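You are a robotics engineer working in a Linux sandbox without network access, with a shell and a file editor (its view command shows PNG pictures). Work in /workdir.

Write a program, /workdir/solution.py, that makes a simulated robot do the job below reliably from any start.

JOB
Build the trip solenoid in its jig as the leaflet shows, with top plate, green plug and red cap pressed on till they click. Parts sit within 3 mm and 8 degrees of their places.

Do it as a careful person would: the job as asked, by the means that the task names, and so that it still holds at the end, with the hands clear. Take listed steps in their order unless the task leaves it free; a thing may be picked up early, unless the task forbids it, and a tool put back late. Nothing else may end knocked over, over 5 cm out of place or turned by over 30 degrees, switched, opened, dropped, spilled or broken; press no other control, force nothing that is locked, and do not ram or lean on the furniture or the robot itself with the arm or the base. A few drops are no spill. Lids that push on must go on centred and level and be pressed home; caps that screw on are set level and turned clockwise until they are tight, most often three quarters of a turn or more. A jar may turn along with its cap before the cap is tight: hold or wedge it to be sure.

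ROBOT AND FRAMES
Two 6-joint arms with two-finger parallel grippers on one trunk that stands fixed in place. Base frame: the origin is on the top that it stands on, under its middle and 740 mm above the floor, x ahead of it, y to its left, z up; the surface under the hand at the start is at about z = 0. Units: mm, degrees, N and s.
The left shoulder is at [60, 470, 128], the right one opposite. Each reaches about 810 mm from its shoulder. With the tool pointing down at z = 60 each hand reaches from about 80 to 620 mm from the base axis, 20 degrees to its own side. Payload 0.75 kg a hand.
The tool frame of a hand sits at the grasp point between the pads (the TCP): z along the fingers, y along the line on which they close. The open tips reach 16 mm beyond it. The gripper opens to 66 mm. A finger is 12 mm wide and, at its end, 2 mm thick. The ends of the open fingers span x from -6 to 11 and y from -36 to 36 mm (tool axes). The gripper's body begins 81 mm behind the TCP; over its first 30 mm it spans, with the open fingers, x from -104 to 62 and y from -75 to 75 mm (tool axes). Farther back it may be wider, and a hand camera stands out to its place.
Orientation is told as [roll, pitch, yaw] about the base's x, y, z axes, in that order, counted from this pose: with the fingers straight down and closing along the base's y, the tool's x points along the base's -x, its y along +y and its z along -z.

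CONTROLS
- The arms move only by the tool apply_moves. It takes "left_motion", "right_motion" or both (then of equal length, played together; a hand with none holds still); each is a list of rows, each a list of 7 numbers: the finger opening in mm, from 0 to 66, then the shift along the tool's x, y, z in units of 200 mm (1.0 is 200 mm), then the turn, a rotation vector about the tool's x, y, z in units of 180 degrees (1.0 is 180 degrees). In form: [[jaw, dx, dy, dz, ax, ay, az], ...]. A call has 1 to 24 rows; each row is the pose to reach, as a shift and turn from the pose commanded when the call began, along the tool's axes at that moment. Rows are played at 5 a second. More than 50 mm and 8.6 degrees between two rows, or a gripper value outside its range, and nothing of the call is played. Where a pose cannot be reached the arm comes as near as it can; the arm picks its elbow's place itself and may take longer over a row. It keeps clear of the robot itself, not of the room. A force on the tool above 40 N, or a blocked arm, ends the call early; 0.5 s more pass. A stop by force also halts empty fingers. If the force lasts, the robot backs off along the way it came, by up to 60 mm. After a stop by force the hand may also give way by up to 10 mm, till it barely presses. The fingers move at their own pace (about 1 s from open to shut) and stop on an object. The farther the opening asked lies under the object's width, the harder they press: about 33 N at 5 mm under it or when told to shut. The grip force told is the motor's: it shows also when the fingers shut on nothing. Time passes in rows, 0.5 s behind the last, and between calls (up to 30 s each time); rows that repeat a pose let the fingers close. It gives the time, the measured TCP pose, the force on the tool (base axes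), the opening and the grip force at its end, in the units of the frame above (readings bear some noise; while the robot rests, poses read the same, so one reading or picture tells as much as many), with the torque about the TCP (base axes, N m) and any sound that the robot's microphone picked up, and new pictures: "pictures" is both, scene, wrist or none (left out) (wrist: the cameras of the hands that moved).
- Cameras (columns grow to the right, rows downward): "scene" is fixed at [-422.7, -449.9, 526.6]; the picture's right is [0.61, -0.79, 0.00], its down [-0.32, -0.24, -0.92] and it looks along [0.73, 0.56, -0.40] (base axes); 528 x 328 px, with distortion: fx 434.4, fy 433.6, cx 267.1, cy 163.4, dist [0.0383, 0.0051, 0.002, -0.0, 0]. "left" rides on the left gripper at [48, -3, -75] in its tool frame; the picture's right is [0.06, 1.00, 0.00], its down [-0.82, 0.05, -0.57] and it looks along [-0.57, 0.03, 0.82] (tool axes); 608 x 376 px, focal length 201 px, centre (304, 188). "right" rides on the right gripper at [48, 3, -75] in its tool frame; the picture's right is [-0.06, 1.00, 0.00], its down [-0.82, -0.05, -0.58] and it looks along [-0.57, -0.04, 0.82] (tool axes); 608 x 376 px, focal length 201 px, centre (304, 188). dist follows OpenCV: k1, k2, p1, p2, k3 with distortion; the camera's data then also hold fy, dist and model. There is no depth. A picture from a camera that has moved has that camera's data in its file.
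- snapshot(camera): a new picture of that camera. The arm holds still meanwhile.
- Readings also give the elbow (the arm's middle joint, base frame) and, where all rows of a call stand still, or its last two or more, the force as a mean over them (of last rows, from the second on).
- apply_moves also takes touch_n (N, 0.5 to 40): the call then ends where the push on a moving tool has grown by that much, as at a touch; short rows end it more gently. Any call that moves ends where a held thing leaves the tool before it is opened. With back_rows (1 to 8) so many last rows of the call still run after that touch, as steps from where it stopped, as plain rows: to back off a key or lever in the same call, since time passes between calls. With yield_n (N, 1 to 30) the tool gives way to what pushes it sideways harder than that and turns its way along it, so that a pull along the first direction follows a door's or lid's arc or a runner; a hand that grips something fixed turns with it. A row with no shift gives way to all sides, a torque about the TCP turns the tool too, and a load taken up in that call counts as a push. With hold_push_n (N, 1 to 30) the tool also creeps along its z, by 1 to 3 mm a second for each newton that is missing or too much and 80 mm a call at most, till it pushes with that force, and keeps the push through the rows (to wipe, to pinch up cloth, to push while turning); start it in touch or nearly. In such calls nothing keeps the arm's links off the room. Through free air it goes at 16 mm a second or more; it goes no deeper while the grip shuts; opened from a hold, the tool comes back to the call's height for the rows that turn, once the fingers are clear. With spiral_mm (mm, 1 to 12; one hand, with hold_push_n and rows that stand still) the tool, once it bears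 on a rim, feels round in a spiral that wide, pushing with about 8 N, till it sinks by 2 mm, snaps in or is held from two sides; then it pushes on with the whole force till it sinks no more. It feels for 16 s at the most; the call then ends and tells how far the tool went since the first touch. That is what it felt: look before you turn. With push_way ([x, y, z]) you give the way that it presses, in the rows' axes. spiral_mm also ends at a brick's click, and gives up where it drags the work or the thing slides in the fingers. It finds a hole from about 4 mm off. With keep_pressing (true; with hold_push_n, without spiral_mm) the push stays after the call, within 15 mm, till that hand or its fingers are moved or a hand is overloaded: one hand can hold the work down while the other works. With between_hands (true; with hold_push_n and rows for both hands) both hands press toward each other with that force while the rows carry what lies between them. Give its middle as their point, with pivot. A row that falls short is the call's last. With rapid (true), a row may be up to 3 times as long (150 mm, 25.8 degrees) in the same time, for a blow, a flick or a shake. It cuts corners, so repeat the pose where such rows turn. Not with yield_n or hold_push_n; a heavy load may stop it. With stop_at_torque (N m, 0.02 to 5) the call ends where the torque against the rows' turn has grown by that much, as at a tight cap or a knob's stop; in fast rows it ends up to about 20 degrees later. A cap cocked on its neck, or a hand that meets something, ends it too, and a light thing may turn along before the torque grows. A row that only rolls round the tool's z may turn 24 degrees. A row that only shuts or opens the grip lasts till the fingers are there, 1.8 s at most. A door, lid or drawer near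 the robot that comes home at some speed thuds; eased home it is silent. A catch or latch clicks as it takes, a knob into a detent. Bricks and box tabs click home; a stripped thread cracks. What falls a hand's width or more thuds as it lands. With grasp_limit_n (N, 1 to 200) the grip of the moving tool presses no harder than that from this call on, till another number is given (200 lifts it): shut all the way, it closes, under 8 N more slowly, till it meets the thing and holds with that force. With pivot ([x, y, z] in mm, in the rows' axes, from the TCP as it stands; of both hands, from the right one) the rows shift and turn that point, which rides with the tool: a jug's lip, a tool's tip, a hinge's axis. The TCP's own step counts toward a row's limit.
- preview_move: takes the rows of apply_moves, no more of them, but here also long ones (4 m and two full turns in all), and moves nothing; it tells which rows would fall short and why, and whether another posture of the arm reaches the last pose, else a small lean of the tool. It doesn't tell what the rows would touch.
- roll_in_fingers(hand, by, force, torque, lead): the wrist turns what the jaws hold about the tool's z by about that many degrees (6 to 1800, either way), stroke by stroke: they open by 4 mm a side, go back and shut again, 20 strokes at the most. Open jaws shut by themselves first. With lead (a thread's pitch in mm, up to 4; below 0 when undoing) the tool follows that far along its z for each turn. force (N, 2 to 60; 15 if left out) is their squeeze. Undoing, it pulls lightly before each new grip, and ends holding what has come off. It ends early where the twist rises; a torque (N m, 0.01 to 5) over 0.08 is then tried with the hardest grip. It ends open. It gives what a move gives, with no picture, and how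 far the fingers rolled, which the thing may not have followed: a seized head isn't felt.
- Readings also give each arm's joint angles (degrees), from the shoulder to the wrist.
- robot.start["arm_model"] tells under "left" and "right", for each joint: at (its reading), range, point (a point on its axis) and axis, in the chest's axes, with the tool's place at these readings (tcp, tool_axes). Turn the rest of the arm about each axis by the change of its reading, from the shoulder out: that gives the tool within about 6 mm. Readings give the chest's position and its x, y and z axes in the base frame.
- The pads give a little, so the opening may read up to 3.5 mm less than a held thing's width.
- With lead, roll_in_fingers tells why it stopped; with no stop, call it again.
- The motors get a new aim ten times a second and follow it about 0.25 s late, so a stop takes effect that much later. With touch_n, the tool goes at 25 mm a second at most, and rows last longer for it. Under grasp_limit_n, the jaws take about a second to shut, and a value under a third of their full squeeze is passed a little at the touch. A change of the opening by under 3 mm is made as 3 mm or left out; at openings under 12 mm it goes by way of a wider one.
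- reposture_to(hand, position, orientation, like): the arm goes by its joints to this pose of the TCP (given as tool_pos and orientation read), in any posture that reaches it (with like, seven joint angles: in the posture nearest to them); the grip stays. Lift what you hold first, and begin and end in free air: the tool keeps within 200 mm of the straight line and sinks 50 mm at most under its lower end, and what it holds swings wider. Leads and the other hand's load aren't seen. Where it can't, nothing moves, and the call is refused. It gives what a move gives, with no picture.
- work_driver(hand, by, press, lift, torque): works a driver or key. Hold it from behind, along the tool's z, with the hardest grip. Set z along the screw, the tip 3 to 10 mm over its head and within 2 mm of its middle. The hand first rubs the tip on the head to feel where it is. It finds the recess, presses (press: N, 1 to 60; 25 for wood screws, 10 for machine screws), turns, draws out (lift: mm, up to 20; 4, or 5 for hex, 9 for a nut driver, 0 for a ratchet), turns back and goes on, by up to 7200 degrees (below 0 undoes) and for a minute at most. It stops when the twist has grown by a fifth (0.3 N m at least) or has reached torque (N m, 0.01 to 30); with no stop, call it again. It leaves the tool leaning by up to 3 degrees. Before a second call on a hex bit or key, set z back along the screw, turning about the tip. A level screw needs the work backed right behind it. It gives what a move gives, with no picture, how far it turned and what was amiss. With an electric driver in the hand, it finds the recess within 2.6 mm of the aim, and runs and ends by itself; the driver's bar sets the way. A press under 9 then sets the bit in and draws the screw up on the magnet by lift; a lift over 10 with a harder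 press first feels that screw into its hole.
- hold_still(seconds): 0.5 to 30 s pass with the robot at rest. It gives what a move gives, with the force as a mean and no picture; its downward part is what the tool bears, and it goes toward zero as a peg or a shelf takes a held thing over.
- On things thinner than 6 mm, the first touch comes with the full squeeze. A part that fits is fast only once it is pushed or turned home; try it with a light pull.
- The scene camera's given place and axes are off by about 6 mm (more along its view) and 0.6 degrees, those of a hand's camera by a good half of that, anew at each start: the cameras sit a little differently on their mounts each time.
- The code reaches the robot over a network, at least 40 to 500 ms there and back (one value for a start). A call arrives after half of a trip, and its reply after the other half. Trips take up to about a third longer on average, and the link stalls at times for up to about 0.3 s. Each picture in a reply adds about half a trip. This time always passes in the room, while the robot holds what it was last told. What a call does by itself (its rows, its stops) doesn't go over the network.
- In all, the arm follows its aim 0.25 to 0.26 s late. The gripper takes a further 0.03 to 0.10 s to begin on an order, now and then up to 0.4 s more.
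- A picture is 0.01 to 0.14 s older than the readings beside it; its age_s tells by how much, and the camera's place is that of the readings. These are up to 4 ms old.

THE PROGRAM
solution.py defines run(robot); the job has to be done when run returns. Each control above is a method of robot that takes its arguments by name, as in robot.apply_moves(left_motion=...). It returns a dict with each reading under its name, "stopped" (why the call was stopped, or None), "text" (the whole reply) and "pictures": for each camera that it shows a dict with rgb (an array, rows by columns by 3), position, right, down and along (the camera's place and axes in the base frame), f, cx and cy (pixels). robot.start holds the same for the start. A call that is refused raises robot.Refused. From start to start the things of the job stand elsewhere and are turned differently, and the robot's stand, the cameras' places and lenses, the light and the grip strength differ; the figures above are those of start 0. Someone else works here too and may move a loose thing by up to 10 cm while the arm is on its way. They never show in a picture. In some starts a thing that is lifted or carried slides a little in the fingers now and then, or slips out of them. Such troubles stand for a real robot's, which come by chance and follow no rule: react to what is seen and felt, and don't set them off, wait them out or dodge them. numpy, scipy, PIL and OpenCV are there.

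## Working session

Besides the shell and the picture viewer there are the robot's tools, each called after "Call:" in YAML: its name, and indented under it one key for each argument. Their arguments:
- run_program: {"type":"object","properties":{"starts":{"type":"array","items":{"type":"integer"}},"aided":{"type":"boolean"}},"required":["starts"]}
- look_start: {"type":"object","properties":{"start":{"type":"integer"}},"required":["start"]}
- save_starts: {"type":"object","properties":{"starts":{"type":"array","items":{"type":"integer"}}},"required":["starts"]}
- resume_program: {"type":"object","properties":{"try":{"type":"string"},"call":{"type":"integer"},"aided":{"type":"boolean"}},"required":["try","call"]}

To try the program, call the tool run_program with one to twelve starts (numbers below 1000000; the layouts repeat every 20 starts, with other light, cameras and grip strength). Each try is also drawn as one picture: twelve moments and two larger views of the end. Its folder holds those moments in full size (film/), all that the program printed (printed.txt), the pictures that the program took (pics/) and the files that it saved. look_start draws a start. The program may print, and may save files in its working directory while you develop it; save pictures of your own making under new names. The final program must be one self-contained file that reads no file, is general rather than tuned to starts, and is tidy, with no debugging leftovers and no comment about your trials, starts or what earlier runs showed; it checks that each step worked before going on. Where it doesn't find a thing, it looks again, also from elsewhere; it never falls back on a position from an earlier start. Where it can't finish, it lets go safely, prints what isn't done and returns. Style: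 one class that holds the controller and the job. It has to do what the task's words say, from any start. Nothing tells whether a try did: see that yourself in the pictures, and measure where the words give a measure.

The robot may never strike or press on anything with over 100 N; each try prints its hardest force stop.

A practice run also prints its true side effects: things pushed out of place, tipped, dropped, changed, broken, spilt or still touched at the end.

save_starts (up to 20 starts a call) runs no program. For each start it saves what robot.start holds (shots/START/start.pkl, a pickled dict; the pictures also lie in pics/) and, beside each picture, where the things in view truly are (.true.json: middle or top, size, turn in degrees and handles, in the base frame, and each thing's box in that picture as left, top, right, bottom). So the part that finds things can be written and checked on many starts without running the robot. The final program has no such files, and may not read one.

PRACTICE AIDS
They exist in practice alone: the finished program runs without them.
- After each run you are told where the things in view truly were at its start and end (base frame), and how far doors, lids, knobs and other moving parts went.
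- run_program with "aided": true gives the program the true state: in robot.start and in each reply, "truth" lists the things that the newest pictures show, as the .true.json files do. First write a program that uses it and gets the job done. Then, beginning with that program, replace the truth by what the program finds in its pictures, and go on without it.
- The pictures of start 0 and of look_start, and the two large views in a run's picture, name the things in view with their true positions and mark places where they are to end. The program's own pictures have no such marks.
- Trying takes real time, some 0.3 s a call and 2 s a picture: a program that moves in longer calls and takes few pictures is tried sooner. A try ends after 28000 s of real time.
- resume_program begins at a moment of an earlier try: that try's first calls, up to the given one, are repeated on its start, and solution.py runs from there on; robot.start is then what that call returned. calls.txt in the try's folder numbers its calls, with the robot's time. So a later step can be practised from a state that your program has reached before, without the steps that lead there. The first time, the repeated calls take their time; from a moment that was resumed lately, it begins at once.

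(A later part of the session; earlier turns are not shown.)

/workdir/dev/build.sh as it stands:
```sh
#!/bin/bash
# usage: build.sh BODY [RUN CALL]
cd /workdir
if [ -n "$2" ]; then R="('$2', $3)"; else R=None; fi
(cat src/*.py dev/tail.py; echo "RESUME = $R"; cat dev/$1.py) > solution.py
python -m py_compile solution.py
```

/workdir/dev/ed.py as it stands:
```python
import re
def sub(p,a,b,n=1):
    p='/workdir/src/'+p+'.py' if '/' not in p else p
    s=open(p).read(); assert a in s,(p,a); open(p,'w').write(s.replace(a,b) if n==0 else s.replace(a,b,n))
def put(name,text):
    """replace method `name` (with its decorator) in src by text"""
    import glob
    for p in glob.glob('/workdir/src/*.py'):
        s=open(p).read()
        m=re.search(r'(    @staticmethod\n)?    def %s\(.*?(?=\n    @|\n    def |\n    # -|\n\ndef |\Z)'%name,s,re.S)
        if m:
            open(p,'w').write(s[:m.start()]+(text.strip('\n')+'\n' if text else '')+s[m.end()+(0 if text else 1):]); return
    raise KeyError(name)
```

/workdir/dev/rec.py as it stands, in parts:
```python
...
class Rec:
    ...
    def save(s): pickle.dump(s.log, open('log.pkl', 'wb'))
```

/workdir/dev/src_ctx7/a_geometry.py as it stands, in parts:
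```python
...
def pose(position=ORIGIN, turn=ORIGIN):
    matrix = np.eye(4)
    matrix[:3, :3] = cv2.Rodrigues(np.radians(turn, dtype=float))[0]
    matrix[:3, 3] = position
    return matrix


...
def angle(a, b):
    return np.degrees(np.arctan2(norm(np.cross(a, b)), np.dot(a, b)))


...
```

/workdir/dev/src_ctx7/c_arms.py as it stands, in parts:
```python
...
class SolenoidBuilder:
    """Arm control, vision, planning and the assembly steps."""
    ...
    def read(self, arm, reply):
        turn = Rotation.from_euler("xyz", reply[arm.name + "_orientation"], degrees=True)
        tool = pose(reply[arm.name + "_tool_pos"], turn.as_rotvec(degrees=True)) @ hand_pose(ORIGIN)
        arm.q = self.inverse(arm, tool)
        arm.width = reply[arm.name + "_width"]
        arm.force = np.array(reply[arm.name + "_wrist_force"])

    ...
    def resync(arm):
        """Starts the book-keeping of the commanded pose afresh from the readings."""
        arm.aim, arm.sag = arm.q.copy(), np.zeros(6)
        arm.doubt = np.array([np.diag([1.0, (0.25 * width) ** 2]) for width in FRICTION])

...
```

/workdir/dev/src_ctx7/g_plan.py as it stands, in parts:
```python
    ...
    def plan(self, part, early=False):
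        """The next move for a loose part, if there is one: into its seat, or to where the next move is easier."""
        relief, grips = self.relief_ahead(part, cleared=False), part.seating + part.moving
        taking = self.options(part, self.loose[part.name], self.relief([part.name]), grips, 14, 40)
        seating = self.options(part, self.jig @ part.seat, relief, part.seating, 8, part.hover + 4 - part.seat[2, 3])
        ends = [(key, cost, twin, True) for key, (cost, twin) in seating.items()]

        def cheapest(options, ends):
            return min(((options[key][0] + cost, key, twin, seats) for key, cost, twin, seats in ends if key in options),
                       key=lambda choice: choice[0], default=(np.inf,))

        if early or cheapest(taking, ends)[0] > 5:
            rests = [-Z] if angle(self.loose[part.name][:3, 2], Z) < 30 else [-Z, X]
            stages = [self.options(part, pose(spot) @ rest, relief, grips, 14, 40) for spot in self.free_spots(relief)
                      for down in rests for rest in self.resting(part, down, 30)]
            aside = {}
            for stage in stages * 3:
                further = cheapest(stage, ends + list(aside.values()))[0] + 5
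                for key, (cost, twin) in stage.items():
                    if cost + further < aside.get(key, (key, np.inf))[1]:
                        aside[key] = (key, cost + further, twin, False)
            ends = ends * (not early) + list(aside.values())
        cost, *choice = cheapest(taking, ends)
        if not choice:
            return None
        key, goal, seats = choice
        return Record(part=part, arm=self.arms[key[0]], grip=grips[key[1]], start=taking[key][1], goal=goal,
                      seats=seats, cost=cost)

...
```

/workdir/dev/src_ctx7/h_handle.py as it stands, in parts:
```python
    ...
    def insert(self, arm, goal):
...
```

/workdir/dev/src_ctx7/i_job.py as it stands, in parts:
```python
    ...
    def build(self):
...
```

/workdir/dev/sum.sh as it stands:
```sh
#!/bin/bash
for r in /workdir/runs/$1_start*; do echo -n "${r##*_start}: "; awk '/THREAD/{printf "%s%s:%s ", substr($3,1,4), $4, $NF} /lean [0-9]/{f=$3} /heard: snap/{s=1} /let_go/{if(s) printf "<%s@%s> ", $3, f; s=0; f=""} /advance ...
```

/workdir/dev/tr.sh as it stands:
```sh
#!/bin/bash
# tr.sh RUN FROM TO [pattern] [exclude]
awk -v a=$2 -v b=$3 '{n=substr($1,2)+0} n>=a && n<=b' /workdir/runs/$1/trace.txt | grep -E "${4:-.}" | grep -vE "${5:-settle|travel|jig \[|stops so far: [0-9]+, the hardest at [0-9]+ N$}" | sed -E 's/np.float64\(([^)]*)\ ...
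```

```bash
cd /workdir && python - <<'E'
import sys; sys.path.insert(0,'dev')
from ed import *
sub('g_plan','''            rests = [-Z] if angle(self.loose[part.name][:3, 2], Z) < 30 else [-Z, X]
''','''            lowest = -self.loose[part.name][2, :3]
            rests = [-Z] if angle(lowest, -Z) < 30 else [-Z, X] + [lowest] * (angle(lowest, X) > 5).item()
''')
E
cd dev && time python noplan.py | grep -E "^03|plan"
```

```text
033_start61 plunger [[-0.0, 1.0, 0.05, 455.1], [0.0, 0.05, -1.0, 46.66], [-1.0, 0.0, -0.0, 7.75]] leaflet [ 476. -152.] [0. 0. 0.]
 plan None
033_start63 coil [[0.31, 0.0, 0.95, 347.59], [-0.95, -0.0, 0.31, 179.28], [0.0, -1.0, -0.0, 21.07]] leaflet [476. 100.] [0. 0. 2.]
 plan ('left', np.float64(13.548937044861344), array([290.  , 240.  ,  21.07]))
033_start64 coil [[0.0, 0.97, -0.23, 250.36], [0.0, -0.23, -0.97, 264.63], [-1.0, 0.0, -0.0, 21.01]] leaflet [372. 100.] [0. 0. 4.]
 plan None
032_start46 plug [[0.86, 0.0, 0.51, 235.97], [-0.51, -0.0, 0.86, -108.84], [0.0, -1.0, -0.0, 11.0]] leaflet [448. -24.] [0. 0. 0.]
 plan ('right', np.float64(17.529361060553946), array([ 290., -240.,   11.]))
real	0m4.780s
user	0m4.806s
sys	0m0.155s
```

```bash
cd /workdir && cat > dev/body_edge.py <<'E'
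_show = SolenoidBuilder.screws_show; LEFT = [8]
def screws_show(self, view, where):
    LEFT[0] -= 1
    return LEFT[0] < 0 and _show(self, view, where)
SolenoidBuilder.screws_show = screws_show
def body(j):
    j.build()
E
dev/build.sh body_edge 032_start46 185
```

```text
(no output)
```

Call:
resume_program:
  try: "032_start46"
  call: 185
  aided: true

```text
start 46: the program ran to its end; ended at 662 s after 83 calls; force stops 0; side effects: none; picture: runs/034_start46/film.png
truly, at the start (base frame, mm): iron core middle [348.0, -21.0, 16.0], turned 105.0 degrees; return spring middle [146.0, 73.0, 8.0], turned -129.0 degrees; solenoid coil middle [201.0, 176.0, 24.0], turned 112.0 degrees; solenoid plunger middle [313.0, 231.0, 24.0], turned -156.0 degrees; top plate middle [216.0, -147.0, 8.0], turned 154.0 degrees; terminal plug middle [253.0, -62.0, 7.0], turned 168.0 degrees; striker cap middle [200.0, -10.0, 9.0], turned -29.0 degrees; solenoid yoke middle [292.0, 50.0, 41.0], turned -90.0 degrees; leaflet middle [550.0, -17.0, 133.0], turned -90.0 degrees
truly, at the end (base frame, mm): solenoid coil middle [292.0, 49.0, 40.0], turned -90.0 degrees; top plate middle [300.0, 50.0, 73.0], turned 90.0 degrees; terminal plug middle [270.0, 49.0, 43.0], turned -89.0 degrees; striker cap middle [300.0, 50.0, 99.0], turned -29.0 degrees; solenoid yoke middle [292.0, 50.0, 41.0], turned -90.0 degrees
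The solenoid is built.
calls 268 t 662.1 cpu 11 seated ['core', 'spring', 'coil', 'plunger', 'plate', 'plug', 'cap']
```

```bash
cd /workdir && W=190 dev/tr.sh 034_start46 185 300 "EXAMINE|PLAN|SETBACK|let_go|screws"
```

```text
[189] EXAMINE plug [236.52 -65.36 6.5 ] -> [240.56 -77.84 6.5 ] up [0.19 0.98 0. ] [{0: 0.27, 1: 0.84, 2: 0.32}, {0: 0.21, 2: 0.32, 1: 0.75}] truth@189 [253, -62, 7] z[0, 13] tilt90 yaw168.0
[189] PLAN plug right [290. -240. 6.5] cost 18.0 tilt 20
[202] let_go plug truth@202 [301, -225, 7] z[0, 13] tilt90 yaw-179.0
[202] PLAN plug right [240. -100. 0.05] cost 12.6 tilt 40
[215] let_go plug truth@215 [250, -96, 11] z[0, 22] tilt0 yaw-120.0
[215] PLAN plug left seats cost 6.3 tilt 25
[220] screws show
[242] let_go plug truth@242 [270, 49, 43] z[32, 54] tilt0 yaw-89.0
[242] PLAN cap left seats cost 2.0 tilt 0
[264] let_go cap truth@264 [300, 50, 99] z[90, 108] tilt0 yaw-29.0
```

```bash
cd /workdir && cat > dev/body_edge.py <<'E'
def body(j):
    j.robot.n = 204
    for a in j.arms: j.read(a, j.robot.start); j.resync(a); a.jaw = float(a.width); a.parked = a.name == 'left'
    j.loose.pop('plug'); j.lost['plug'] = pose((240, -99, 0))
    j.build()
E
dev/build.sh body_edge 032_start46 185
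```

```text
(no output)
```

Call:
resume_program:
  try: "032_start46"
  call: 204
  aided: true

```text
start 46: the program ran to its end; ended at 722 s after 82 calls; force stops 0; side effects: none; picture: runs/035_start46/film.png
truly, at the start (base frame, mm): iron core middle [348.0, -21.0, 16.0], turned 105.0 degrees; return spring middle [146.0, 73.0, 8.0], turned -129.0 degrees; solenoid coil middle [201.0, 176.0, 24.0], turned 112.0 degrees; solenoid plunger middle [313.0, 231.0, 24.0], turned -156.0 degrees; top plate middle [216.0, -147.0, 8.0], turned 154.0 degrees; terminal plug middle [253.0, -62.0, 7.0], turned 168.0 degrees; striker cap middle [200.0, -10.0, 9.0], turned -29.0 degrees; solenoid yoke middle [292.0, 50.0, 41.0], turned -90.0 degrees; leaflet middle [550.0, -17.0, 133.0], turned -90.0 degrees
truly, at the end (base frame, mm): solenoid coil middle [291.0, 49.0, 40.0], turned -91.0 degrees; top plate middle [300.0, 50.0, 73.0], turned 90.0 degrees; terminal plug middle [270.0, 50.0, 43.0], turned 90.0 degrees; striker cap middle [301.0, 50.0, 99.0], turned -29.0 degrees; solenoid yoke middle [292.0, 50.0, 41.0], turned -90.0 degrees
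The solenoid is built.
calls 286 t 721.6 cpu 10 seated ['core', 'spring', 'coil', 'plunger', 'plate', 'plug', 'cap']
```

```bash
cd /workdir && W=190 dev/tr.sh 035_start46 185 300 "EXAMINE|PLAN|SETBACK|let_go|screws"; dev/build.sh body1
```

```text
[208] screws show
[208] EXAMINE plug [240. -99. 0.] -> [233.42 -107.46 11. ] up [0.51 0.86 -0. ] [{0: 0.34, 1: 0.78, 2: 0.57}, {1: 0.84, 0: 0.29, 2: 0.6}] truth@208 [251, -96, 11] z[0, 22] tilt90 yaw59.0
[208] PLAN plug right [290. -240. 11.] cost 17.5 tilt 0
[223] let_go plug truth@223 [300, -224, 11] z[0, 22] tilt90 yaw90.0
[223] PLAN plug right [240. -100. 0.05] cost 12.5 tilt 40
[236] let_go plug truth@236 [247, -91, 11] z[0, 22] tilt0 yaw178.0
[236] PLAN plug right seats cost 6.4 tilt 25
[239] screws show
[259] let_go plug truth@259 [270, 50, 43] z[32, 54] tilt0 yaw90.0
[259] PLAN cap left seats cost 2.0 tilt 0
[282] let_go cap truth@282 [301, 50, 99] z[90, 108] tilt0 yaw-29.0
```

Call:
run_program:
  starts: [168,169,170,171,172,173,174,175,176,177,178,179]
  aided: true

```text
start 168: the program ran to its end; ended at 690 s after 321 calls; force stops 0; side effects: none; picture: runs/036_start168/film.png
truly, at the start (base frame, mm): iron core middle [105.0, 74.0, 16.0], turned 6.0 degrees; return spring middle [217.0, 147.0, 8.0], turned 126.0 degrees; solenoid coil middle [265.0, 254.0, 24.0], turned -72.0 degrees; top plate middle [323.0, -111.0, 8.0], turned 71.0 degrees; terminal plug middle [211.0, 81.0, 7.0], turned 49.0 degrees; striker cap middle [303.0, -203.0, 9.0], turned 47.0 degrees; solenoid yoke middle [292.0, 0.0, 41.0], turned -90.0 degrees; leaflet middle [556.0, -40.0, 133.0], turned -79.0 degrees
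truly, at the end (base frame, mm): solenoid coil middle [291.0, -1.0, 40.0], turned -88.0 degrees; solenoid plunger middle [300.0, 0.0, 76.0], turned 26.0 degrees; top plate middle [300.0, 0.0, 73.0], turned 90.0 degrees; terminal plug middle [270.0, -1.0, 43.0], turned 90.0 degrees; striker cap middle [300.0, 0.0, 99.0], turned 77.0 degrees
The solenoid is built.
calls 321 t 689.5 cpu 35 seated ['core', 'spring', 'coil', 'plunger', 'plate', 'plug', 'cap']

start 169: the program ran to its end; ended at 723 s after 311 calls; force stops 0; side effects: none; picture: runs/036_start169/film.png
truly, at the start (base frame, mm): iron core middle [385.0, 138.0, 16.0], turned 114.0 degrees; return spring middle [244.0, 110.0, 8.0], turned 8.0 degrees; solenoid coil middle [403.0, 216.0, 24.0], turned 111.0 degrees; solenoid plunger middle [329.0, -101.0, 24.0], turned 144.0 degrees; top plate middle [405.0, -116.0, 8.0], turned -81.0 degrees; terminal plug middle [198.0, -207.0, 7.0], turned 141.0 degrees; striker cap middle [316.0, -153.0, 9.0], turned -153.0 degrees; solenoid yoke middle [342.0, 50.0, 41.0], turned -90.0 degrees; leaflet middle [615.0, 59.0, 133.0], turned -100.0 degrees
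truly, at the end (base frame, mm): solenoid coil middle [340.0, 50.0, 40.0], turned -90.0 degrees; solenoid plunger middle [349.0, 50.0, 76.0], turned 173.0 degrees; top plate middle [350.0, 50.0, 73.0], turned -90.0 degrees; terminal plug middle [319.0, 50.0, 43.0], turned -90.0 degrees; striker cap middle [349.0, 50.0, 99.0], turned -123.0 degrees; solenoid yoke middle [342.0, 50.0, 41.0], turned -90.0 degrees
The solenoid is built.
calls 311 t 723.1 cpu 36 seated ['core', 'spring', 'coil', 'plunger', 'plate', 'plug', 'cap']

start 170: the program ran to its end; ended at 666 s after 303 calls; force stops 0; side effects: none; picture: runs/036_start170/film.png
truly, at the start (base frame, mm): iron core middle [394.0, 145.0, 16.0], turned 83.0 degrees; return spring middle [299.0, 371.0, 8.0], turned 137.0 degrees; solenoid coil middle [133.0, 211.0, 24.0], turned 111.0 degrees; solenoid plunger middle [294.0, 251.0, 24.0], turned 31.0 degrees; top plate middle [155.0, 38.0, 8.0], turned 106.0 degrees; terminal plug middle [166.0, 117.0, 7.0], turned -2.0 degrees; striker cap middle [274.0, -228.0, 9.0], turned 133.0 degrees; solenoid yoke middle [292.0, 100.0, 41.0], turned -90.0 degrees; leaflet middle [540.0, 65.0, 133.0], turned -94.0 degrees
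truly, at the end (base frame, mm): solenoid coil middle [291.0, 100.0, 40.0], turned -89.0 degrees; top plate middle [300.0, 100.0, 73.0], turned 90.0 degrees; terminal plug middle [269.0, 100.0, 43.0], turned 91.0 degrees; striker cap middle [300.0, 100.0, 99.0], turned 159.0 degrees; solenoid yoke middle [291.0, 100.0, 41.0], turned -90.0 degrees
Trying again: the left arm was stopped (stopped in row 5 (left hand): the held thing left the tool; the commanded pose is now the measured one)
The solenoid is built.
calls 303 t 666.4 cpu 37 seated ['core', 'spring', 'coil', 'plunger', 'plate', 'plug', 'cap']

start 171: the program ran to its end; ended at 584 s after 251 calls; force stops 0; side effects: none; picture: runs/036_start171/film.png
truly, at the start (base frame, mm): iron core middle [255.0, 126.0, 16.0], turned -3.0 degrees; return spring middle [376.0, 297.0, 8.0], turned -54.0 degrees; solenoid coil middle [326.0, 229.0, 24.0], turned -180.0 degrees; solenoid plunger middle [280.0, 194.0, 24.0], turned 11.0 degrees; top plate middle [402.0, -42.0, 8.0], turned -159.0 degrees; terminal plug middle [202.0, 24.0, 7.0], turned -168.0 degrees; striker cap middle [271.0, 54.0, 9.0], turned -86.0 degrees; solenoid yoke middle [342.0, 100.0, 41.0], turned -90.0 degrees; leaflet middle [612.0, 115.0, 133.0], turned -74.0 degrees
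truly, at the end (base frame, mm): solenoid coil middle [341.0, 99.0, 40.0], turned -90.0 degrees; top plate middle [350.0, 100.0, 73.0], turned -91.0 degrees; terminal plug middle [320.0, 99.0, 43.0], turned 90.0 degrees; striker cap middle [350.0, 100.0, 99.0], turned -161.0 degrees; solenoid yoke middle [342.0, 100.0, 41.0], turned -90.0 degrees
The solenoid is built.
calls 251 t 583.6 cpu 36 seated ['core', 'spring', 'coil', 'plunger', 'plate', 'plug', 'cap']

start 172: the program ran to its end; ended at 710 s after 298 calls; force stops 0; side effects: none; picture: runs/036_start172/film.png
truly, at the start (base frame, mm): iron core middle [361.0, 92.0, 16.0], turned -15.0 degrees; return spring middle [284.0, -49.0, 8.0], turned -177.0 degrees; solenoid coil middle [380.0, 185.0, 24.0], turned -142.0 degrees; solenoid plunger middle [276.0, 112.0, 24.0], turned -126.0 degrees; terminal plug middle [355.0, -260.0, 7.0], turned -36.0 degrees; striker cap middle [168.0, -189.0, 9.0], turned 5.0 degrees; solenoid yoke middle [342.0, -50.0, 41.0], turned -90.0 degrees; leaflet middle [594.0, -81.0, 133.0], turned -91.0 degrees
truly, at the end (base frame, mm): solenoid coil middle [341.0, -50.0, 40.0], turned -89.0 degrees; solenoid plunger middle [350.0, -50.0, 76.0], turned -156.0 degrees; top plate middle [350.0, -50.0, 73.0], turned -90.0 degrees; terminal plug middle [319.0, -50.0, 43.0], turned 90.0 degrees; striker cap middle [350.0, -50.0, 99.0], turned 4.0 degrees; solenoid yoke middle [342.0, -50.0, 41.0], turned -90.0 degrees
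The solenoid is built.
calls 298 t 710.0 cpu 37 seated ['core', 'spring', 'coil', 'plunger', 'plate', 'plug', 'cap']

start 173: the program ran to its end; ended at 728 s after 297 calls; force stops 0; side effects: none; picture: runs/036_start173/film.png
truly, at the start (base frame, mm): iron core middle [204.0, 187.0, 16.0], turned 54.0 degrees; return spring middle [162.0, -102.0, 8.0], turned -108.0 degrees; solenoid coil middle [286.0, 210.0, 24.0], turned 86.0 degrees; solenoid plunger middle [8.0, 116.0, 24.0], turned 135.0 degrees; top plate middle [300.0, -105.0, 8.0], turned -121.0 degrees; terminal plug middle [320.0, 91.0, 7.0], turned -29.0 degrees; striker cap middle [110.0, 123.0, 9.0], turned 58.0 degrees; leaflet middle [492.0, 141.0, 133.0], turned -84.0 degrees
truly, at the end (base frame, mm): solenoid coil middle [241.0, 101.0, 40.0], turned -91.0 degrees; top plate middle [250.0, 100.0, 73.0], turned -90.0 degrees; terminal plug middle [220.0, 101.0, 43.0], turned 89.0 degrees; striker cap middle [250.0, 100.0, 99.0], turned 59.0 degrees; solenoid yoke middle [242.0, 100.0, 41.0], turned -90.0 degrees; leaflet middle [492.0, 141.0, 133.0], turned -84.0 degrees
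The solenoid is built.
calls 297 t 728.3 cpu 34 seated ['core', 'spring', 'coil', 'plunger', 'plate', 'plug', 'cap']

start 174: the program ran to its end; ended at 693 s after 279 calls; force stops 0; side effects: none; picture: runs/036_start174/film.png
truly, at the start (base frame, mm): iron core middle [422.0, -39.0, 16.0], turned 72.0 degrees; return spring middle [281.0, -146.0, 8.0], turned 19.0 degrees; solenoid coil middle [389.0, 183.0, 24.0], turned -37.0 degrees; solenoid plunger middle [211.0, -190.0, 24.0], turned -82.0 degrees; top plate middle [429.0, -410.0, 8.0], turned 167.0 degrees; terminal plug middle [267.0, -392.0, 7.0], turned -96.0 degrees; striker cap middle [430.0, -325.0, 9.0], turned 29.0 degrees; solenoid yoke middle [342.0, -100.0, 41.0], turned -90.0 degrees; leaflet middle [594.0, -23.0, 133.0], turned -97.0 degrees
truly, at the end (base frame, mm): solenoid coil middle [341.0, -100.0, 40.0], turned -90.0 degrees; solenoid plunger middle [350.0, -99.0, 76.0], turned -99.0 degrees; top plate middle [350.0, -100.0, 73.0], turned -90.0 degrees; terminal plug middle [319.0, -100.0, 43.0], turned 89.0 degrees; striker cap middle [350.0, -99.0, 99.0], turned 88.0 degrees; solenoid yoke middle [342.0, -100.0, 41.0], turned -90.0 degrees
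Trying again: the right arm was stopped (stopped in row 8 (right hand): the held thing left the tool; the commanded pose is now the measured one)
The solenoid is built.
calls 279 t 692.9 cpu 37 seated ['core', 'spring', 'coil', 'plunger', 'plate', 'plug', 'cap']

start 175: the program ran to its end; ended at 767 s after 318 calls; force stops 0; side effects: none; picture: runs/036_start175/film.png
truly, at the start (base frame, mm): iron core middle [106.0, -14.0, 16.0], turned -18.0 degrees; return spring middle [227.0, 64.0, 8.0], turned -14.0 degrees; solenoid coil middle [303.0, 205.0, 24.0], turned 76.0 degrees; solenoid plunger middle [385.0, -168.0, 24.0], turned 13.0 degrees; top plate middle [193.0, -108.0, 8.0], turned 5.0 degrees; terminal plug middle [293.0, 89.0, 7.0], turned 104.0 degrees; striker cap middle [490.0, -197.0, 9.0], turned -16.0 degrees; leaflet middle [509.0, 108.0, 133.0], turned -82.0 degrees; solenoid yoke middle [292.0, 0.0, 41.0], turned -90.0 degrees
truly, at the end (base frame, mm): solenoid coil middle [291.0, 0.0, 40.0], turned -90.0 degrees; solenoid plunger middle [300.0, 0.0, 76.0], turned 28.0 degrees; top plate middle [300.0, 0.0, 73.0], turned -90.0 degrees; terminal plug middle [269.0, 0.0, 43.0], turned -91.0 degrees; striker cap middle [300.0, 0.0, 99.0], turned 119.0 degrees; leaflet middle [509.0, 108.0, 133.0], turned -82.0 degrees
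The solenoid is built.
calls 318 t 767.0 cpu 35 seated ['core', 'spring', 'coil', 'plunger', 'plate', 'plug', 'cap']

start 176: the program ran to its end; ended at 769 s after 315 calls; force stops 0; side effects: none; picture: runs/036_start176/film.png
truly, at the start (base frame, mm): iron core middle [181.0, 285.0, 16.0], turned -70.0 degrees; return spring middle [360.0, 198.0, 8.0], turned 119.0 degrees; solenoid coil middle [398.0, 453.0, 24.0], turned 42.0 degrees; solenoid plunger middle [452.0, 171.0, 24.0], turned 124.0 degrees; top plate middle [274.0, -17.0, 8.0], turned -103.0 degrees; terminal plug middle [426.0, -214.0, 7.0], turned -31.0 degrees; striker cap middle [158.0, -102.0, 9.0], turned -113.0 degrees; solenoid yoke middle [342.0, 100.0, 41.0], turned -90.0 degrees
truly, at the end (base frame, mm): solenoid coil middle [341.0, 100.0, 40.0], turned -88.0 degrees; top plate middle [350.0, 100.0, 73.0], turned -90.0 degrees; terminal plug middle [319.0, 99.0, 43.0], turned 93.0 degrees; striker cap middle [350.0, 101.0, 99.0], turned 118.0 degrees; solenoid yoke middle [341.0, 100.0, 41.0], turned -90.0 degrees
Trying again: the core is not where it was
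The solenoid is built.
calls 315 t 769.1 cpu 33 seated ['core', 'spring', 'coil', 'plunger', 'plate', 'plug', 'cap']

start 177: the program ran to its end; ended at 809 s after 336 calls; force stops 0; side effects: none; picture: runs/036_start177/film.png
truly, at the start (base frame, mm): iron core middle [121.0, 1.0, 16.0], turned -112.0 degrees; return spring middle [165.0, -81.0, 8.0], turned -177.0 degrees; solenoid coil middle [121.0, 72.0, 24.0], turned -50.0 degrees; solenoid plunger middle [180.0, -30.0, 24.0], turned -102.0 degrees; top plate middle [215.0, -139.0, 8.0], turned 180.0 degrees; terminal plug middle [254.0, -30.0, 7.0], turned -166.0 degrees; striker cap middle [144.0, -129.0, 9.0], turned -177.0 degrees; leaflet middle [452.0, -3.0, 133.0], turned -107.0 degrees; solenoid yoke middle [242.0, 50.0, 41.0], turned -90.0 degrees
truly, at the end (base frame, mm): solenoid coil middle [241.0, 49.0, 40.0], turned -90.0 degrees; solenoid plunger middle [250.0, 49.0, 76.0], turned -91.0 degrees; top plate middle [250.0, 50.0, 73.0], turned -91.0 degrees; terminal plug middle [220.0, 49.0, 43.0], turned -90.0 degrees; striker cap middle [250.0, 49.0, 99.0], turned -58.0 degrees; solenoid yoke middle [242.0, 50.0, 41.0], turned -90.0 degrees
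The solenoid is built.
calls 336 t 808.7 cpu 50 seated ['core', 'spring', 'coil', 'plunger', 'plate', 'plug', 'cap']

start 178: the program ran to its end; ended at 708 s after 298 calls; force stops 0; side effects: none; picture: runs/036_start178/film.png
truly, at the start (base frame, mm): iron core middle [238.0, -14.0, 16.0], turned 37.0 degrees; return spring middle [328.0, 173.0, 8.0], turned -121.0 degrees; solenoid coil middle [266.0, 147.0, 24.0], turned 121.0 degrees; solenoid plunger middle [285.0, -135.0, 24.0], turned 27.0 degrees; top plate middle [397.0, -65.0, 8.0], turned -32.0 degrees; terminal plug middle [189.0, 98.0, 7.0], turned 60.0 degrees; striker cap middle [280.0, -75.0, 9.0], turned 97.0 degrees; solenoid yoke middle [342.0, 50.0, 41.0], turned -90.0 degrees; leaflet middle [588.0, 15.0, 133.0], turned -82.0 degrees
truly, at the end (base frame, mm): solenoid coil middle [342.0, 49.0, 40.0], turned -89.0 degrees; solenoid plunger middle [350.0, 50.0, 76.0], turned 62.0 degrees; top plate middle [350.0, 50.0, 73.0], turned 90.0 degrees; terminal plug middle [320.0, 49.0, 43.0], turned 91.0 degrees; striker cap middle [350.0, 50.0, 99.0], turned 116.0 degrees; solenoid yoke middle [342.0, 50.0, 41.0], turned -90.0 degrees
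Trying again: the plug has been moved
The solenoid is built.
calls 298 t 708.4 cpu 43 seated ['core', 'spring', 'coil', 'plunger', 'plate', 'plug', 'cap']

start 179: the program ran to its end; ended at 738 s after 275 calls; force stops 0; side effects: none; picture: runs/036_start179/film.png
truly, at the start (base frame, mm): iron core middle [111.0, -153.0, 16.0], turned 78.0 degrees; return spring middle [183.0, -160.0, 8.0], turned 127.0 degrees; solenoid coil middle [95.0, 138.0, 24.0], turned -85.0 degrees; solenoid plunger middle [301.0, -119.0, 24.0], turned -52.0 degrees; top plate middle [244.0, -210.0, 8.0], turned 177.0 degrees; terminal plug middle [174.0, -339.0, 7.0], turned -1.0 degrees; striker cap middle [191.0, -271.0, 9.0], turned 53.0 degrees; leaflet middle [456.0, -125.0, 133.0], turned -83.0 degrees; solenoid yoke middle [242.0, -100.0, 41.0], turned -90.0 degrees
truly, at the end (base frame, mm): solenoid coil middle [241.0, -100.0, 40.0], turned -91.0 degrees; solenoid plunger middle [250.0, -100.0, 76.0], turned -143.0 degrees; top plate middle [250.0, -100.0, 73.0], turned -90.0 degrees; terminal plug middle [220.0, -100.0, 43.0], turned 89.0 degrees; striker cap middle [250.0, -100.0, 99.0], turned 67.0 degrees; solenoid yoke middle [242.0, -100.0, 41.0], turned -90.0 degrees; leaflet middle [456.0, -125.0, 133.0], turned -83.0 degrees
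The solenoid is built.
calls 275 t 737.5 cpu 39 seated ['core', 'spring', 'coil', 'plunger', 'plate', 'plug', 'cap']
```

View /workdir/runs/036_start177/film.png

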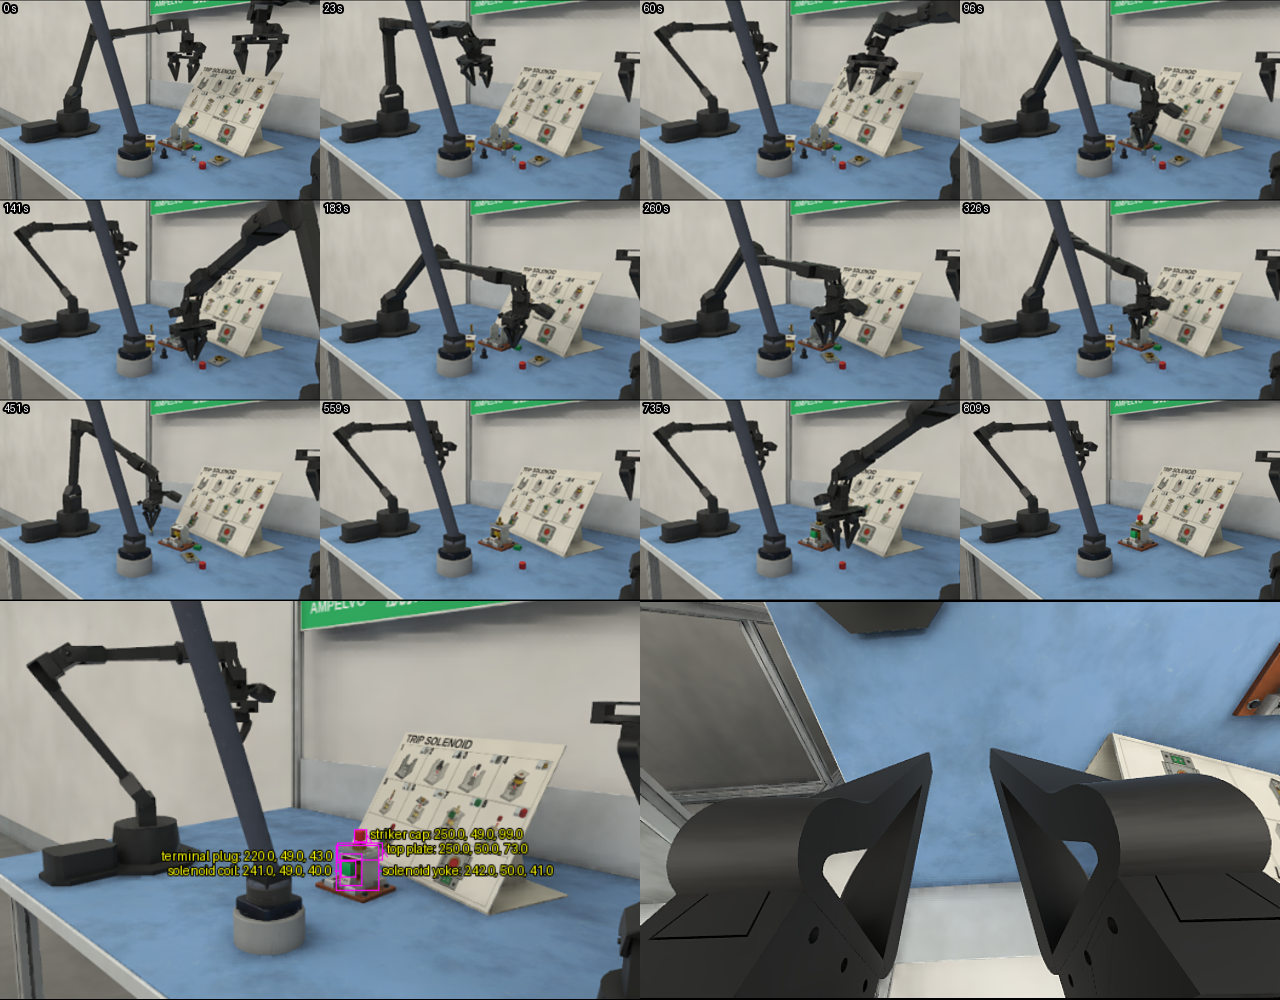

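```bash
cd /workdir && dev/sum.sh 036; ls pics | grep -i leaf
```

```text
168: core16:5 spri42:4 coil73:10 coil52:0 coil36:0 plun64:10 plat100:5 plat92:12 plat73:30 <plate@25> plug40:4 <plug@16> cap100:14 <cap@13> 
169: core16:5 spri42:2 coil73:5 coil52:4 coil36:4 plun64:6 plat100:7 plat92:4 plat73:10 <plate@16> plug40:3 <plug@16> cap100:4 <cap@16> 
170: core16:3 spri42:18 coil73:4 coil52:3 coil36:5 plun64:6 !SB plat100:5 plat92:4 plat73:3 <plate@19> plug40:2 <plug@16> cap100:3 <cap@19> 
171: core16:2 spri42:7 coil73:2 coil52:3 coil36:6 plun64:3 plat100:7 plat92:3 plat73:2 <plate@19> plug40:5 <plug@10> cap100:2 <cap@10> 
172: core16:4 spri42:8 coil73:4 coil52:4 coil36:8 plun64:4 plat100:2 plat92:8 plat73:4 <plate@22> plug40:3 <plug@19> cap100:3 <cap@13> 
173: core16:7 spri42:2 coil73:3 coil52:5 coil36:6 plun64:2 plat100:6 plat92:7 plat73:5 <plate@22> plug40:4 <plug@16> cap100:4 <cap@22> 
174: core16:3 spri42:3 coil73:2 coil52:2 coil36:3 plun64:4 !SB plat100:9 plat92:11 plat73:4 <plate@16> plug40:2 <plug@16> cap100:2 <cap@10> 
175: core16:2 spri42:2 coil73:5 coil52:5 coil36:4 plun64:57 plat100:11 plat92:7 plat73:6 <plate@25> plug40:2 <plug@13> cap100:6 <cap@16> 
176: !SB core16:12 spri42:5 coil73:5 coil52:3 coil36:9 plun64:4 plat100:5 plat92:6 plat73:8 <plate@25> plug40:3 <plug@16> cap100:3 <cap@19> 
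177: core16:5 spri42:6 coil73:2 coil52:3 coil36:3 plun64:3 plat100:5 plat92:2 plat73:5 <plate@19> plug40:3 <plug@13> cap100:7 <cap@16> 
178: core16:5 spri42:4 coil73:2 coil52:4 coil36:4 plun64:4 plat100:7 plat92:4 plat73:3 <plate@19> !SB plug40:2 <plug@13> cap100:2 <cap@16> 
179: core16:6 spri42:3 coil73:3 coil52:3 coil36:3 plun64:2 plat100:3 plat92:4 plat73:8 <plate@19> plug40:2 <plug@13> cap100:2 <cap@13> 
```

```bash
cd /workdir; for s in 177 171 170 169; do ls runs/036_start$s/ov | grep plug | tail -1; done; python - <<'E'
import glob
from PIL import Image
ims=[]
for s in (177,169,175,171,170,172):
    f=sorted(glob.glob(f'/workdir/runs/036_start{s}/ov/*plug*')); ims+=[Image.open(f[-1]),Image.open(f[-5])]
M=Image.new('RGB',(300*6,600))
for i,im in enumerate(ims): M.paste(im,((i//2)*300,(i%2)*300))
M.save('/workdir/pics/m.png')
E
```

```text
0290_148_plug.jpg
0216_117_plug.jpg
0233_114_plug.jpg
0239_118_plug.jpg
```

View /workdir/pics/m.png

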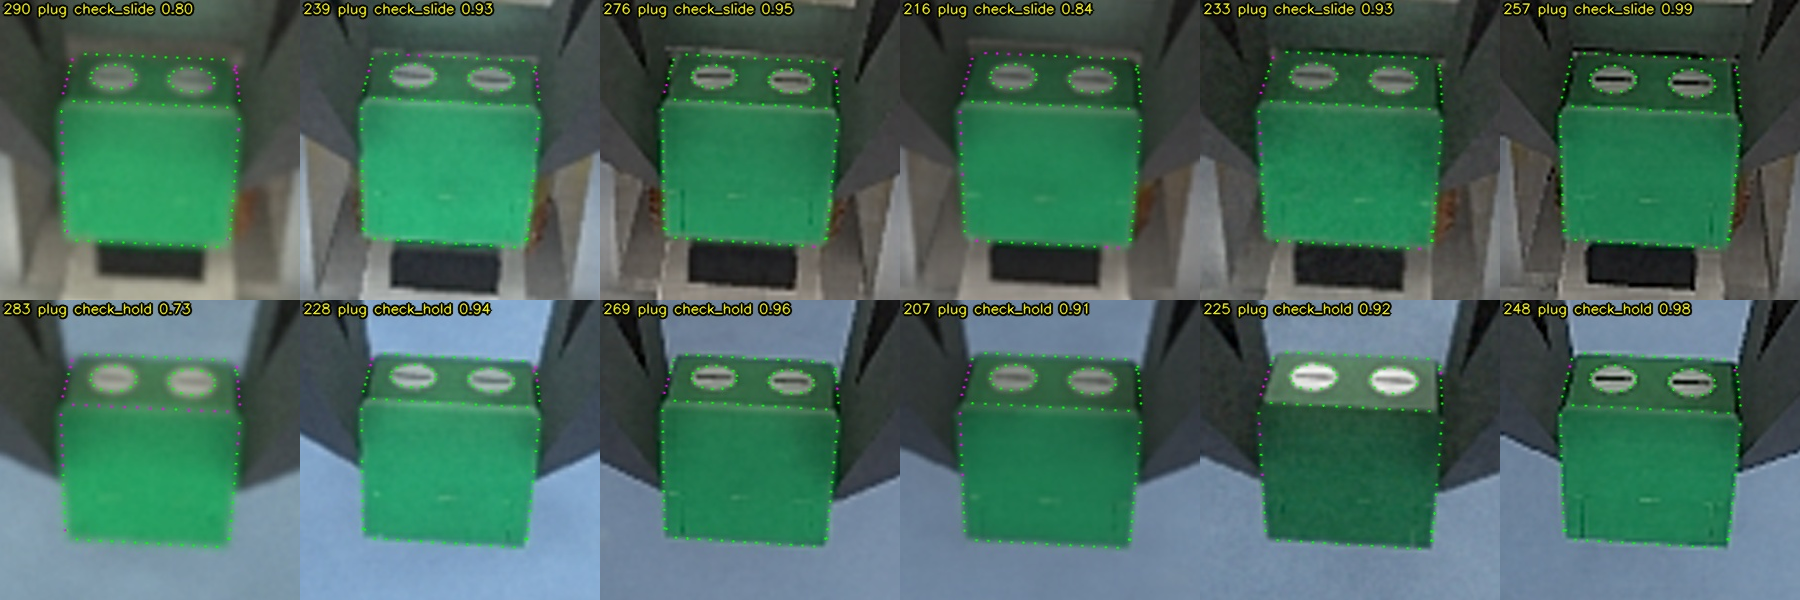

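```bash
cd /workdir && n=$(grep "STATE plunger" runs/036_start175/trace.txt | awk '{print $4}'); W=175 dev/tr.sh 036_start175 $n $((n+95)) "PLAN|hold|SLID|FEEL|descend|THREAD|let_go|INJIG|jig \[" "settle|travel" | sed -E 's/ d \[[^]]*\]//; s/ F \[.*//' | head -64
```

```text
[95] let_go coil truth@95 [292, -1, 40] z[16, 64] tilt0 yaw-90.0
[95] jig [0.17 -0.17 -0.05 0.01 -0. 0.18] yoke [0.07 -0.12 0.11] 0.73 sup 0.79/965
[95] INJIG coil [0.44 -0.25 -0.04 -0.12 0.02 0.2 ] [0.91] truth@95 [292, -1, 40] z[16, 64] tilt0 yaw-90.0
[95] PLAN plunger right seats cost 1.5 tilt 0
[101] hold w8.8 [1.31 0.23 47.24] axis [-0. -0.46] sup 0.80/118 truth@101 [385, -168, 24] z[0, 48] tilt0 yaw13.0
[102] hold w8.8 [1.22 0.24 47.23] axis [0.13 -0.48] sup 0.88/119 truth@102 [384, -169, 52] z[28, 76] tilt1 yaw13.0
[103] hold w8.8 [1.47 0.18 47.24] axis [-0.24 -0.37] sup 0.90/118 truth@103 [300, -1, 107] z[83, 132] tilt1 yaw28.0
[103] jig [0.81 1.66 0.66 0.02 0.02 0.32] yoke [0.5 -0.55 0.06] 0.68 sup 0.71/1287
[109] descend 66.6 to 60.2 short 4.6 xy [0.53 0.79 -0.06 0.19 -0.31]
[112] FEEL plunger [-0.02 -0. 0.05] rise 0.08
[113] hold w8.8 [1.41 -0.11 47.29] axis [-0.22 0.06] sup 0.79/118 truth@113 [300, 0, 92] z[67, 116] tilt1 yaw28.0
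[113] jig [0.82 1.54 0.9 0.02 0.03 0.26] yoke [0.63 -0.52 0.05] 0.63 sup 0.72/1249
[114] descend 68.2 to 60.0 short 4.8 xy [0.28 0.62 -0.46 -0.14 0.05]
[118] descend 68.1 to 60.0 short 4.7 xy [-0.02 0.78 -0.67 0.1 -0.26]
[123] descend 67.2 to 60.0 short 4.4 xy [0.11 0.24 -0.71 0.24 -0.27]
[128] hold w8.8 [0.93 -0.19 47.28] axis [0.3 0.22] sup 0.74/118 truth@128 [300, -1, 90] z[66, 114] tilt1 yaw28.0
[128] jig [0.86 1.58 0.83 0.02 0.02 0.03] yoke [0.64 -0.65 -0.24] 0.57 sup 0.69/1252
[129] descend 66.6 to 59.9 short 6.0 xy [0.35 0.55 -0.7 -0.2 0.07]
[134] descend 69.4 to 59.9 short 5.9 xy [0.16 0.5 -0.6 -0.24 -0.03]
[138] descend 69.3 to 59.9 short 4.1 xy [-0.25 -0.42 -1.04 0.22 -0.04]
[139] descend 64.0 to 56.9 short 6.6 xy [0.73 0.47 -0.82 -0.01 -0.04]
[142] hold w8.8 [1.03 -0.13 47.29] axis [0.23 0.18] sup 0.81/118 truth@142 [301, -1, 90] z[66, 115] tilt1 yaw28.0
[142] jig [0.98 1.7 0.96 0.02 0.02 0.03] yoke [0.63 -0.66 -0.11] 0.57 sup 0.69/1248
[144] descend 67.5 to 60.0 short 9.3 xy [0. 1.17 -0.56 -0.44 0.08]
[146] descend 69.4 to 60.0 short 8.2 xy [-0.54 0.73 -0.33 0.01 0.05]
[152] descend 67.1 to 60.0 short 6.5 xy [0.02 0.84 -0.95 -0.1 -0.13]
[154] hold w8.8 [1.46 -0.05 47.29] axis [-0.32 0.06] sup 0.81/118 truth@154 [302, 1, 90] z[66, 114] tilt1 yaw28.0
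[154] jig [0.99 1.54 0.88 0.02 0.03 -0.04] yoke [0.59 -0.64 -0.21] 0.58 sup 0.71/1222
[155] descend 66.9 to 60.0 short 5.3 xy [0.37 0.86 -1.07 -0.23 -0.04]
[162] descend 70.9 to 60.0 short 5.7 xy [0.6 0.71 -1.41 0.4 -0.07]
[168] descend 68.1 to 60.0 short 3.1 xy [-0.29 0.33 -0.17 0.18 -0.06]
[169] descend 63.0 to 57.0 short 3.0 xy [0.07 1.06 -0.26 0.22 0.04]
[169] THREAD plunger 64 at 59.0 calls 57
[171] descend 54.0 to 48.5 short 4.2 xy [0.71 0.85 0.18 -0.01 0.06]
[172] descend 52.7 to 45.5 short 7.1 xy [0.94 1.33 0.27 -0.06 0.06]
[175] let_go plunger truth@175 [301, 1, 76] z[52, 100] tilt0 yaw27.0
[175] jig [1.54 2.5 1.17 -0.01 0.02 0.12] yoke [0.97 0.19 -0.07] 0.57 sup 0.72/1350
[175] INJIG plunger [0.12 0.19 0.02 -0.23 0.5 -0. ] [0.81] truth@175 [301, 1, 76] z[52, 100] tilt0 yaw27.0
[175] PLAN plate right seats cost 2.1 tilt 0
[183] hold w25.5 [1.63 0. 26.84] axis [-0.21 0.18] sup 0.86/250 truth@183 [193, -108, 8] z[0, 16] tilt0 yaw5.0
[184] hold w25.5 [1.62 -0.04 26.97] axis [0.29 0.17] sup 0.81/251 truth@184 [192, -110, 41] z[33, 50] tilt0 yaw5.0
[186] hold w25.5 [1.71 -0.03 26.93] axis [-0.19 -0.32] sup 0.74/250 truth@186 [298, -1, 115] z[106, 123] tilt1 yaw-90.0
[186] jig [1.07 1.39 0.54 0. 0.02 0.29] yoke [0.72 0.02 -0.01] 0.68 sup 0.77/954
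```

```bash
cd /workdir && n=$(grep "STATE coil" runs/036_start168/trace.txt | awk '{print $4}'); W=175 dev/tr.sh 036_start168 $n $((n+40)) "PLAN|hold|SLID|FEEL|descend|THREAD|let_go|INJIG|feed" "settle|travel" | sed -E 's/ d \[[^]]*\]//; s/ F \[.*//' | head -24
```

```text
[80] let_go spring truth@80 [300, 0, 44] z[36, 52] tilt0 yaw98.0
[80] INJIG spring [0.22 0.05 0.01 -0.08 0.07 0. ] [0.61] truth@80 [300, 0, 44] z[36, 52] tilt0 yaw98.0
[80] PLAN coil left seats cost 2.1 tilt 0
[86] hold w38.7 [2.09 -0.3 45.68] axis [-0.25 0.34] sup 0.82/339 truth@86 [265, 254, 24] z[0, 48] tilt0 yaw-72.0
[87] hold w38.7 [2.26 -0.26 45.65] axis [-0.46 0.28] sup 0.85/343 truth@87 [265, 254, 56] z[32, 80] tilt0 yaw-72.0
[88] hold w38.7 [2.3 -0.25 45.66] axis [-0.5 0.28] sup 0.86/347 truth@88 [292, 4, 103] z[79, 127] tilt1 yaw-90.0
[96] hold w38.7 [2.29 -0.27 45.66] axis [-0.49 0.3 ] sup 0.85/347 truth@96 [291, 1, 101] z[77, 126] tilt1 yaw-90.0
[100] descend 76.8 to 68.5 short -0.4 xy [0.06 -0.37 1.45 0.1 -0.06]
[100] THREAD coil 73 at 67.6 calls 10
[101] feed 55 at 48.7 calls 1 [-1.05 0.23 0.98 0.62 -0.03]
[101] THREAD coil 52 at 48.7 calls 0
[102] feed 39 at 31.5 calls 1 [-0.42 0.59 0.56 0.25 0. ]
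[102] THREAD coil 36 at 31.5 calls 0
[104] feed 17 at 15.7 calls 2 [0.15 -0.47 0.25 0.06 0.03]
[105] descend 16.3 to 12.0 short 4.5 xy [0.58 -0.33 0.55 0.14 0.02]
[106] descend 16.5 to 9.0 short 7.4 xy [0.73 -0.58 0.87 0.32 0.02]
[109] let_go coil truth@109 [292, -1, 40] z[16, 64] tilt0 yaw-90.0
[109] INJIG coil [0.34 -0.2 -0.08 0.08 -0.05 0.33] [0.78] truth@109 [292, -1, 40] z[16, 64] tilt0 yaw-90.0
[109] PLAN plunger right seats cost 1.5 tilt 0
[116] hold w8.7 [2.12 -0.72 47.74] axis [0.08 1.08] sup 0.75/119 truth@116 [133, -149, 24] z[0, 48] tilt0 yaw41.0
[117] hold w8.7 [1.92 -0.48 47.73] axis [0.34 0.77] sup 0.87/116 truth@117 [134, -150, 61] z[37, 85] tilt0 yaw41.0
[118] hold w8.7 [2.22 -0.56 47.75] axis [0. 0.87] sup 0.85/119 truth@118 [298, -1, 104] z[80, 128] tilt1 yaw27.0
```

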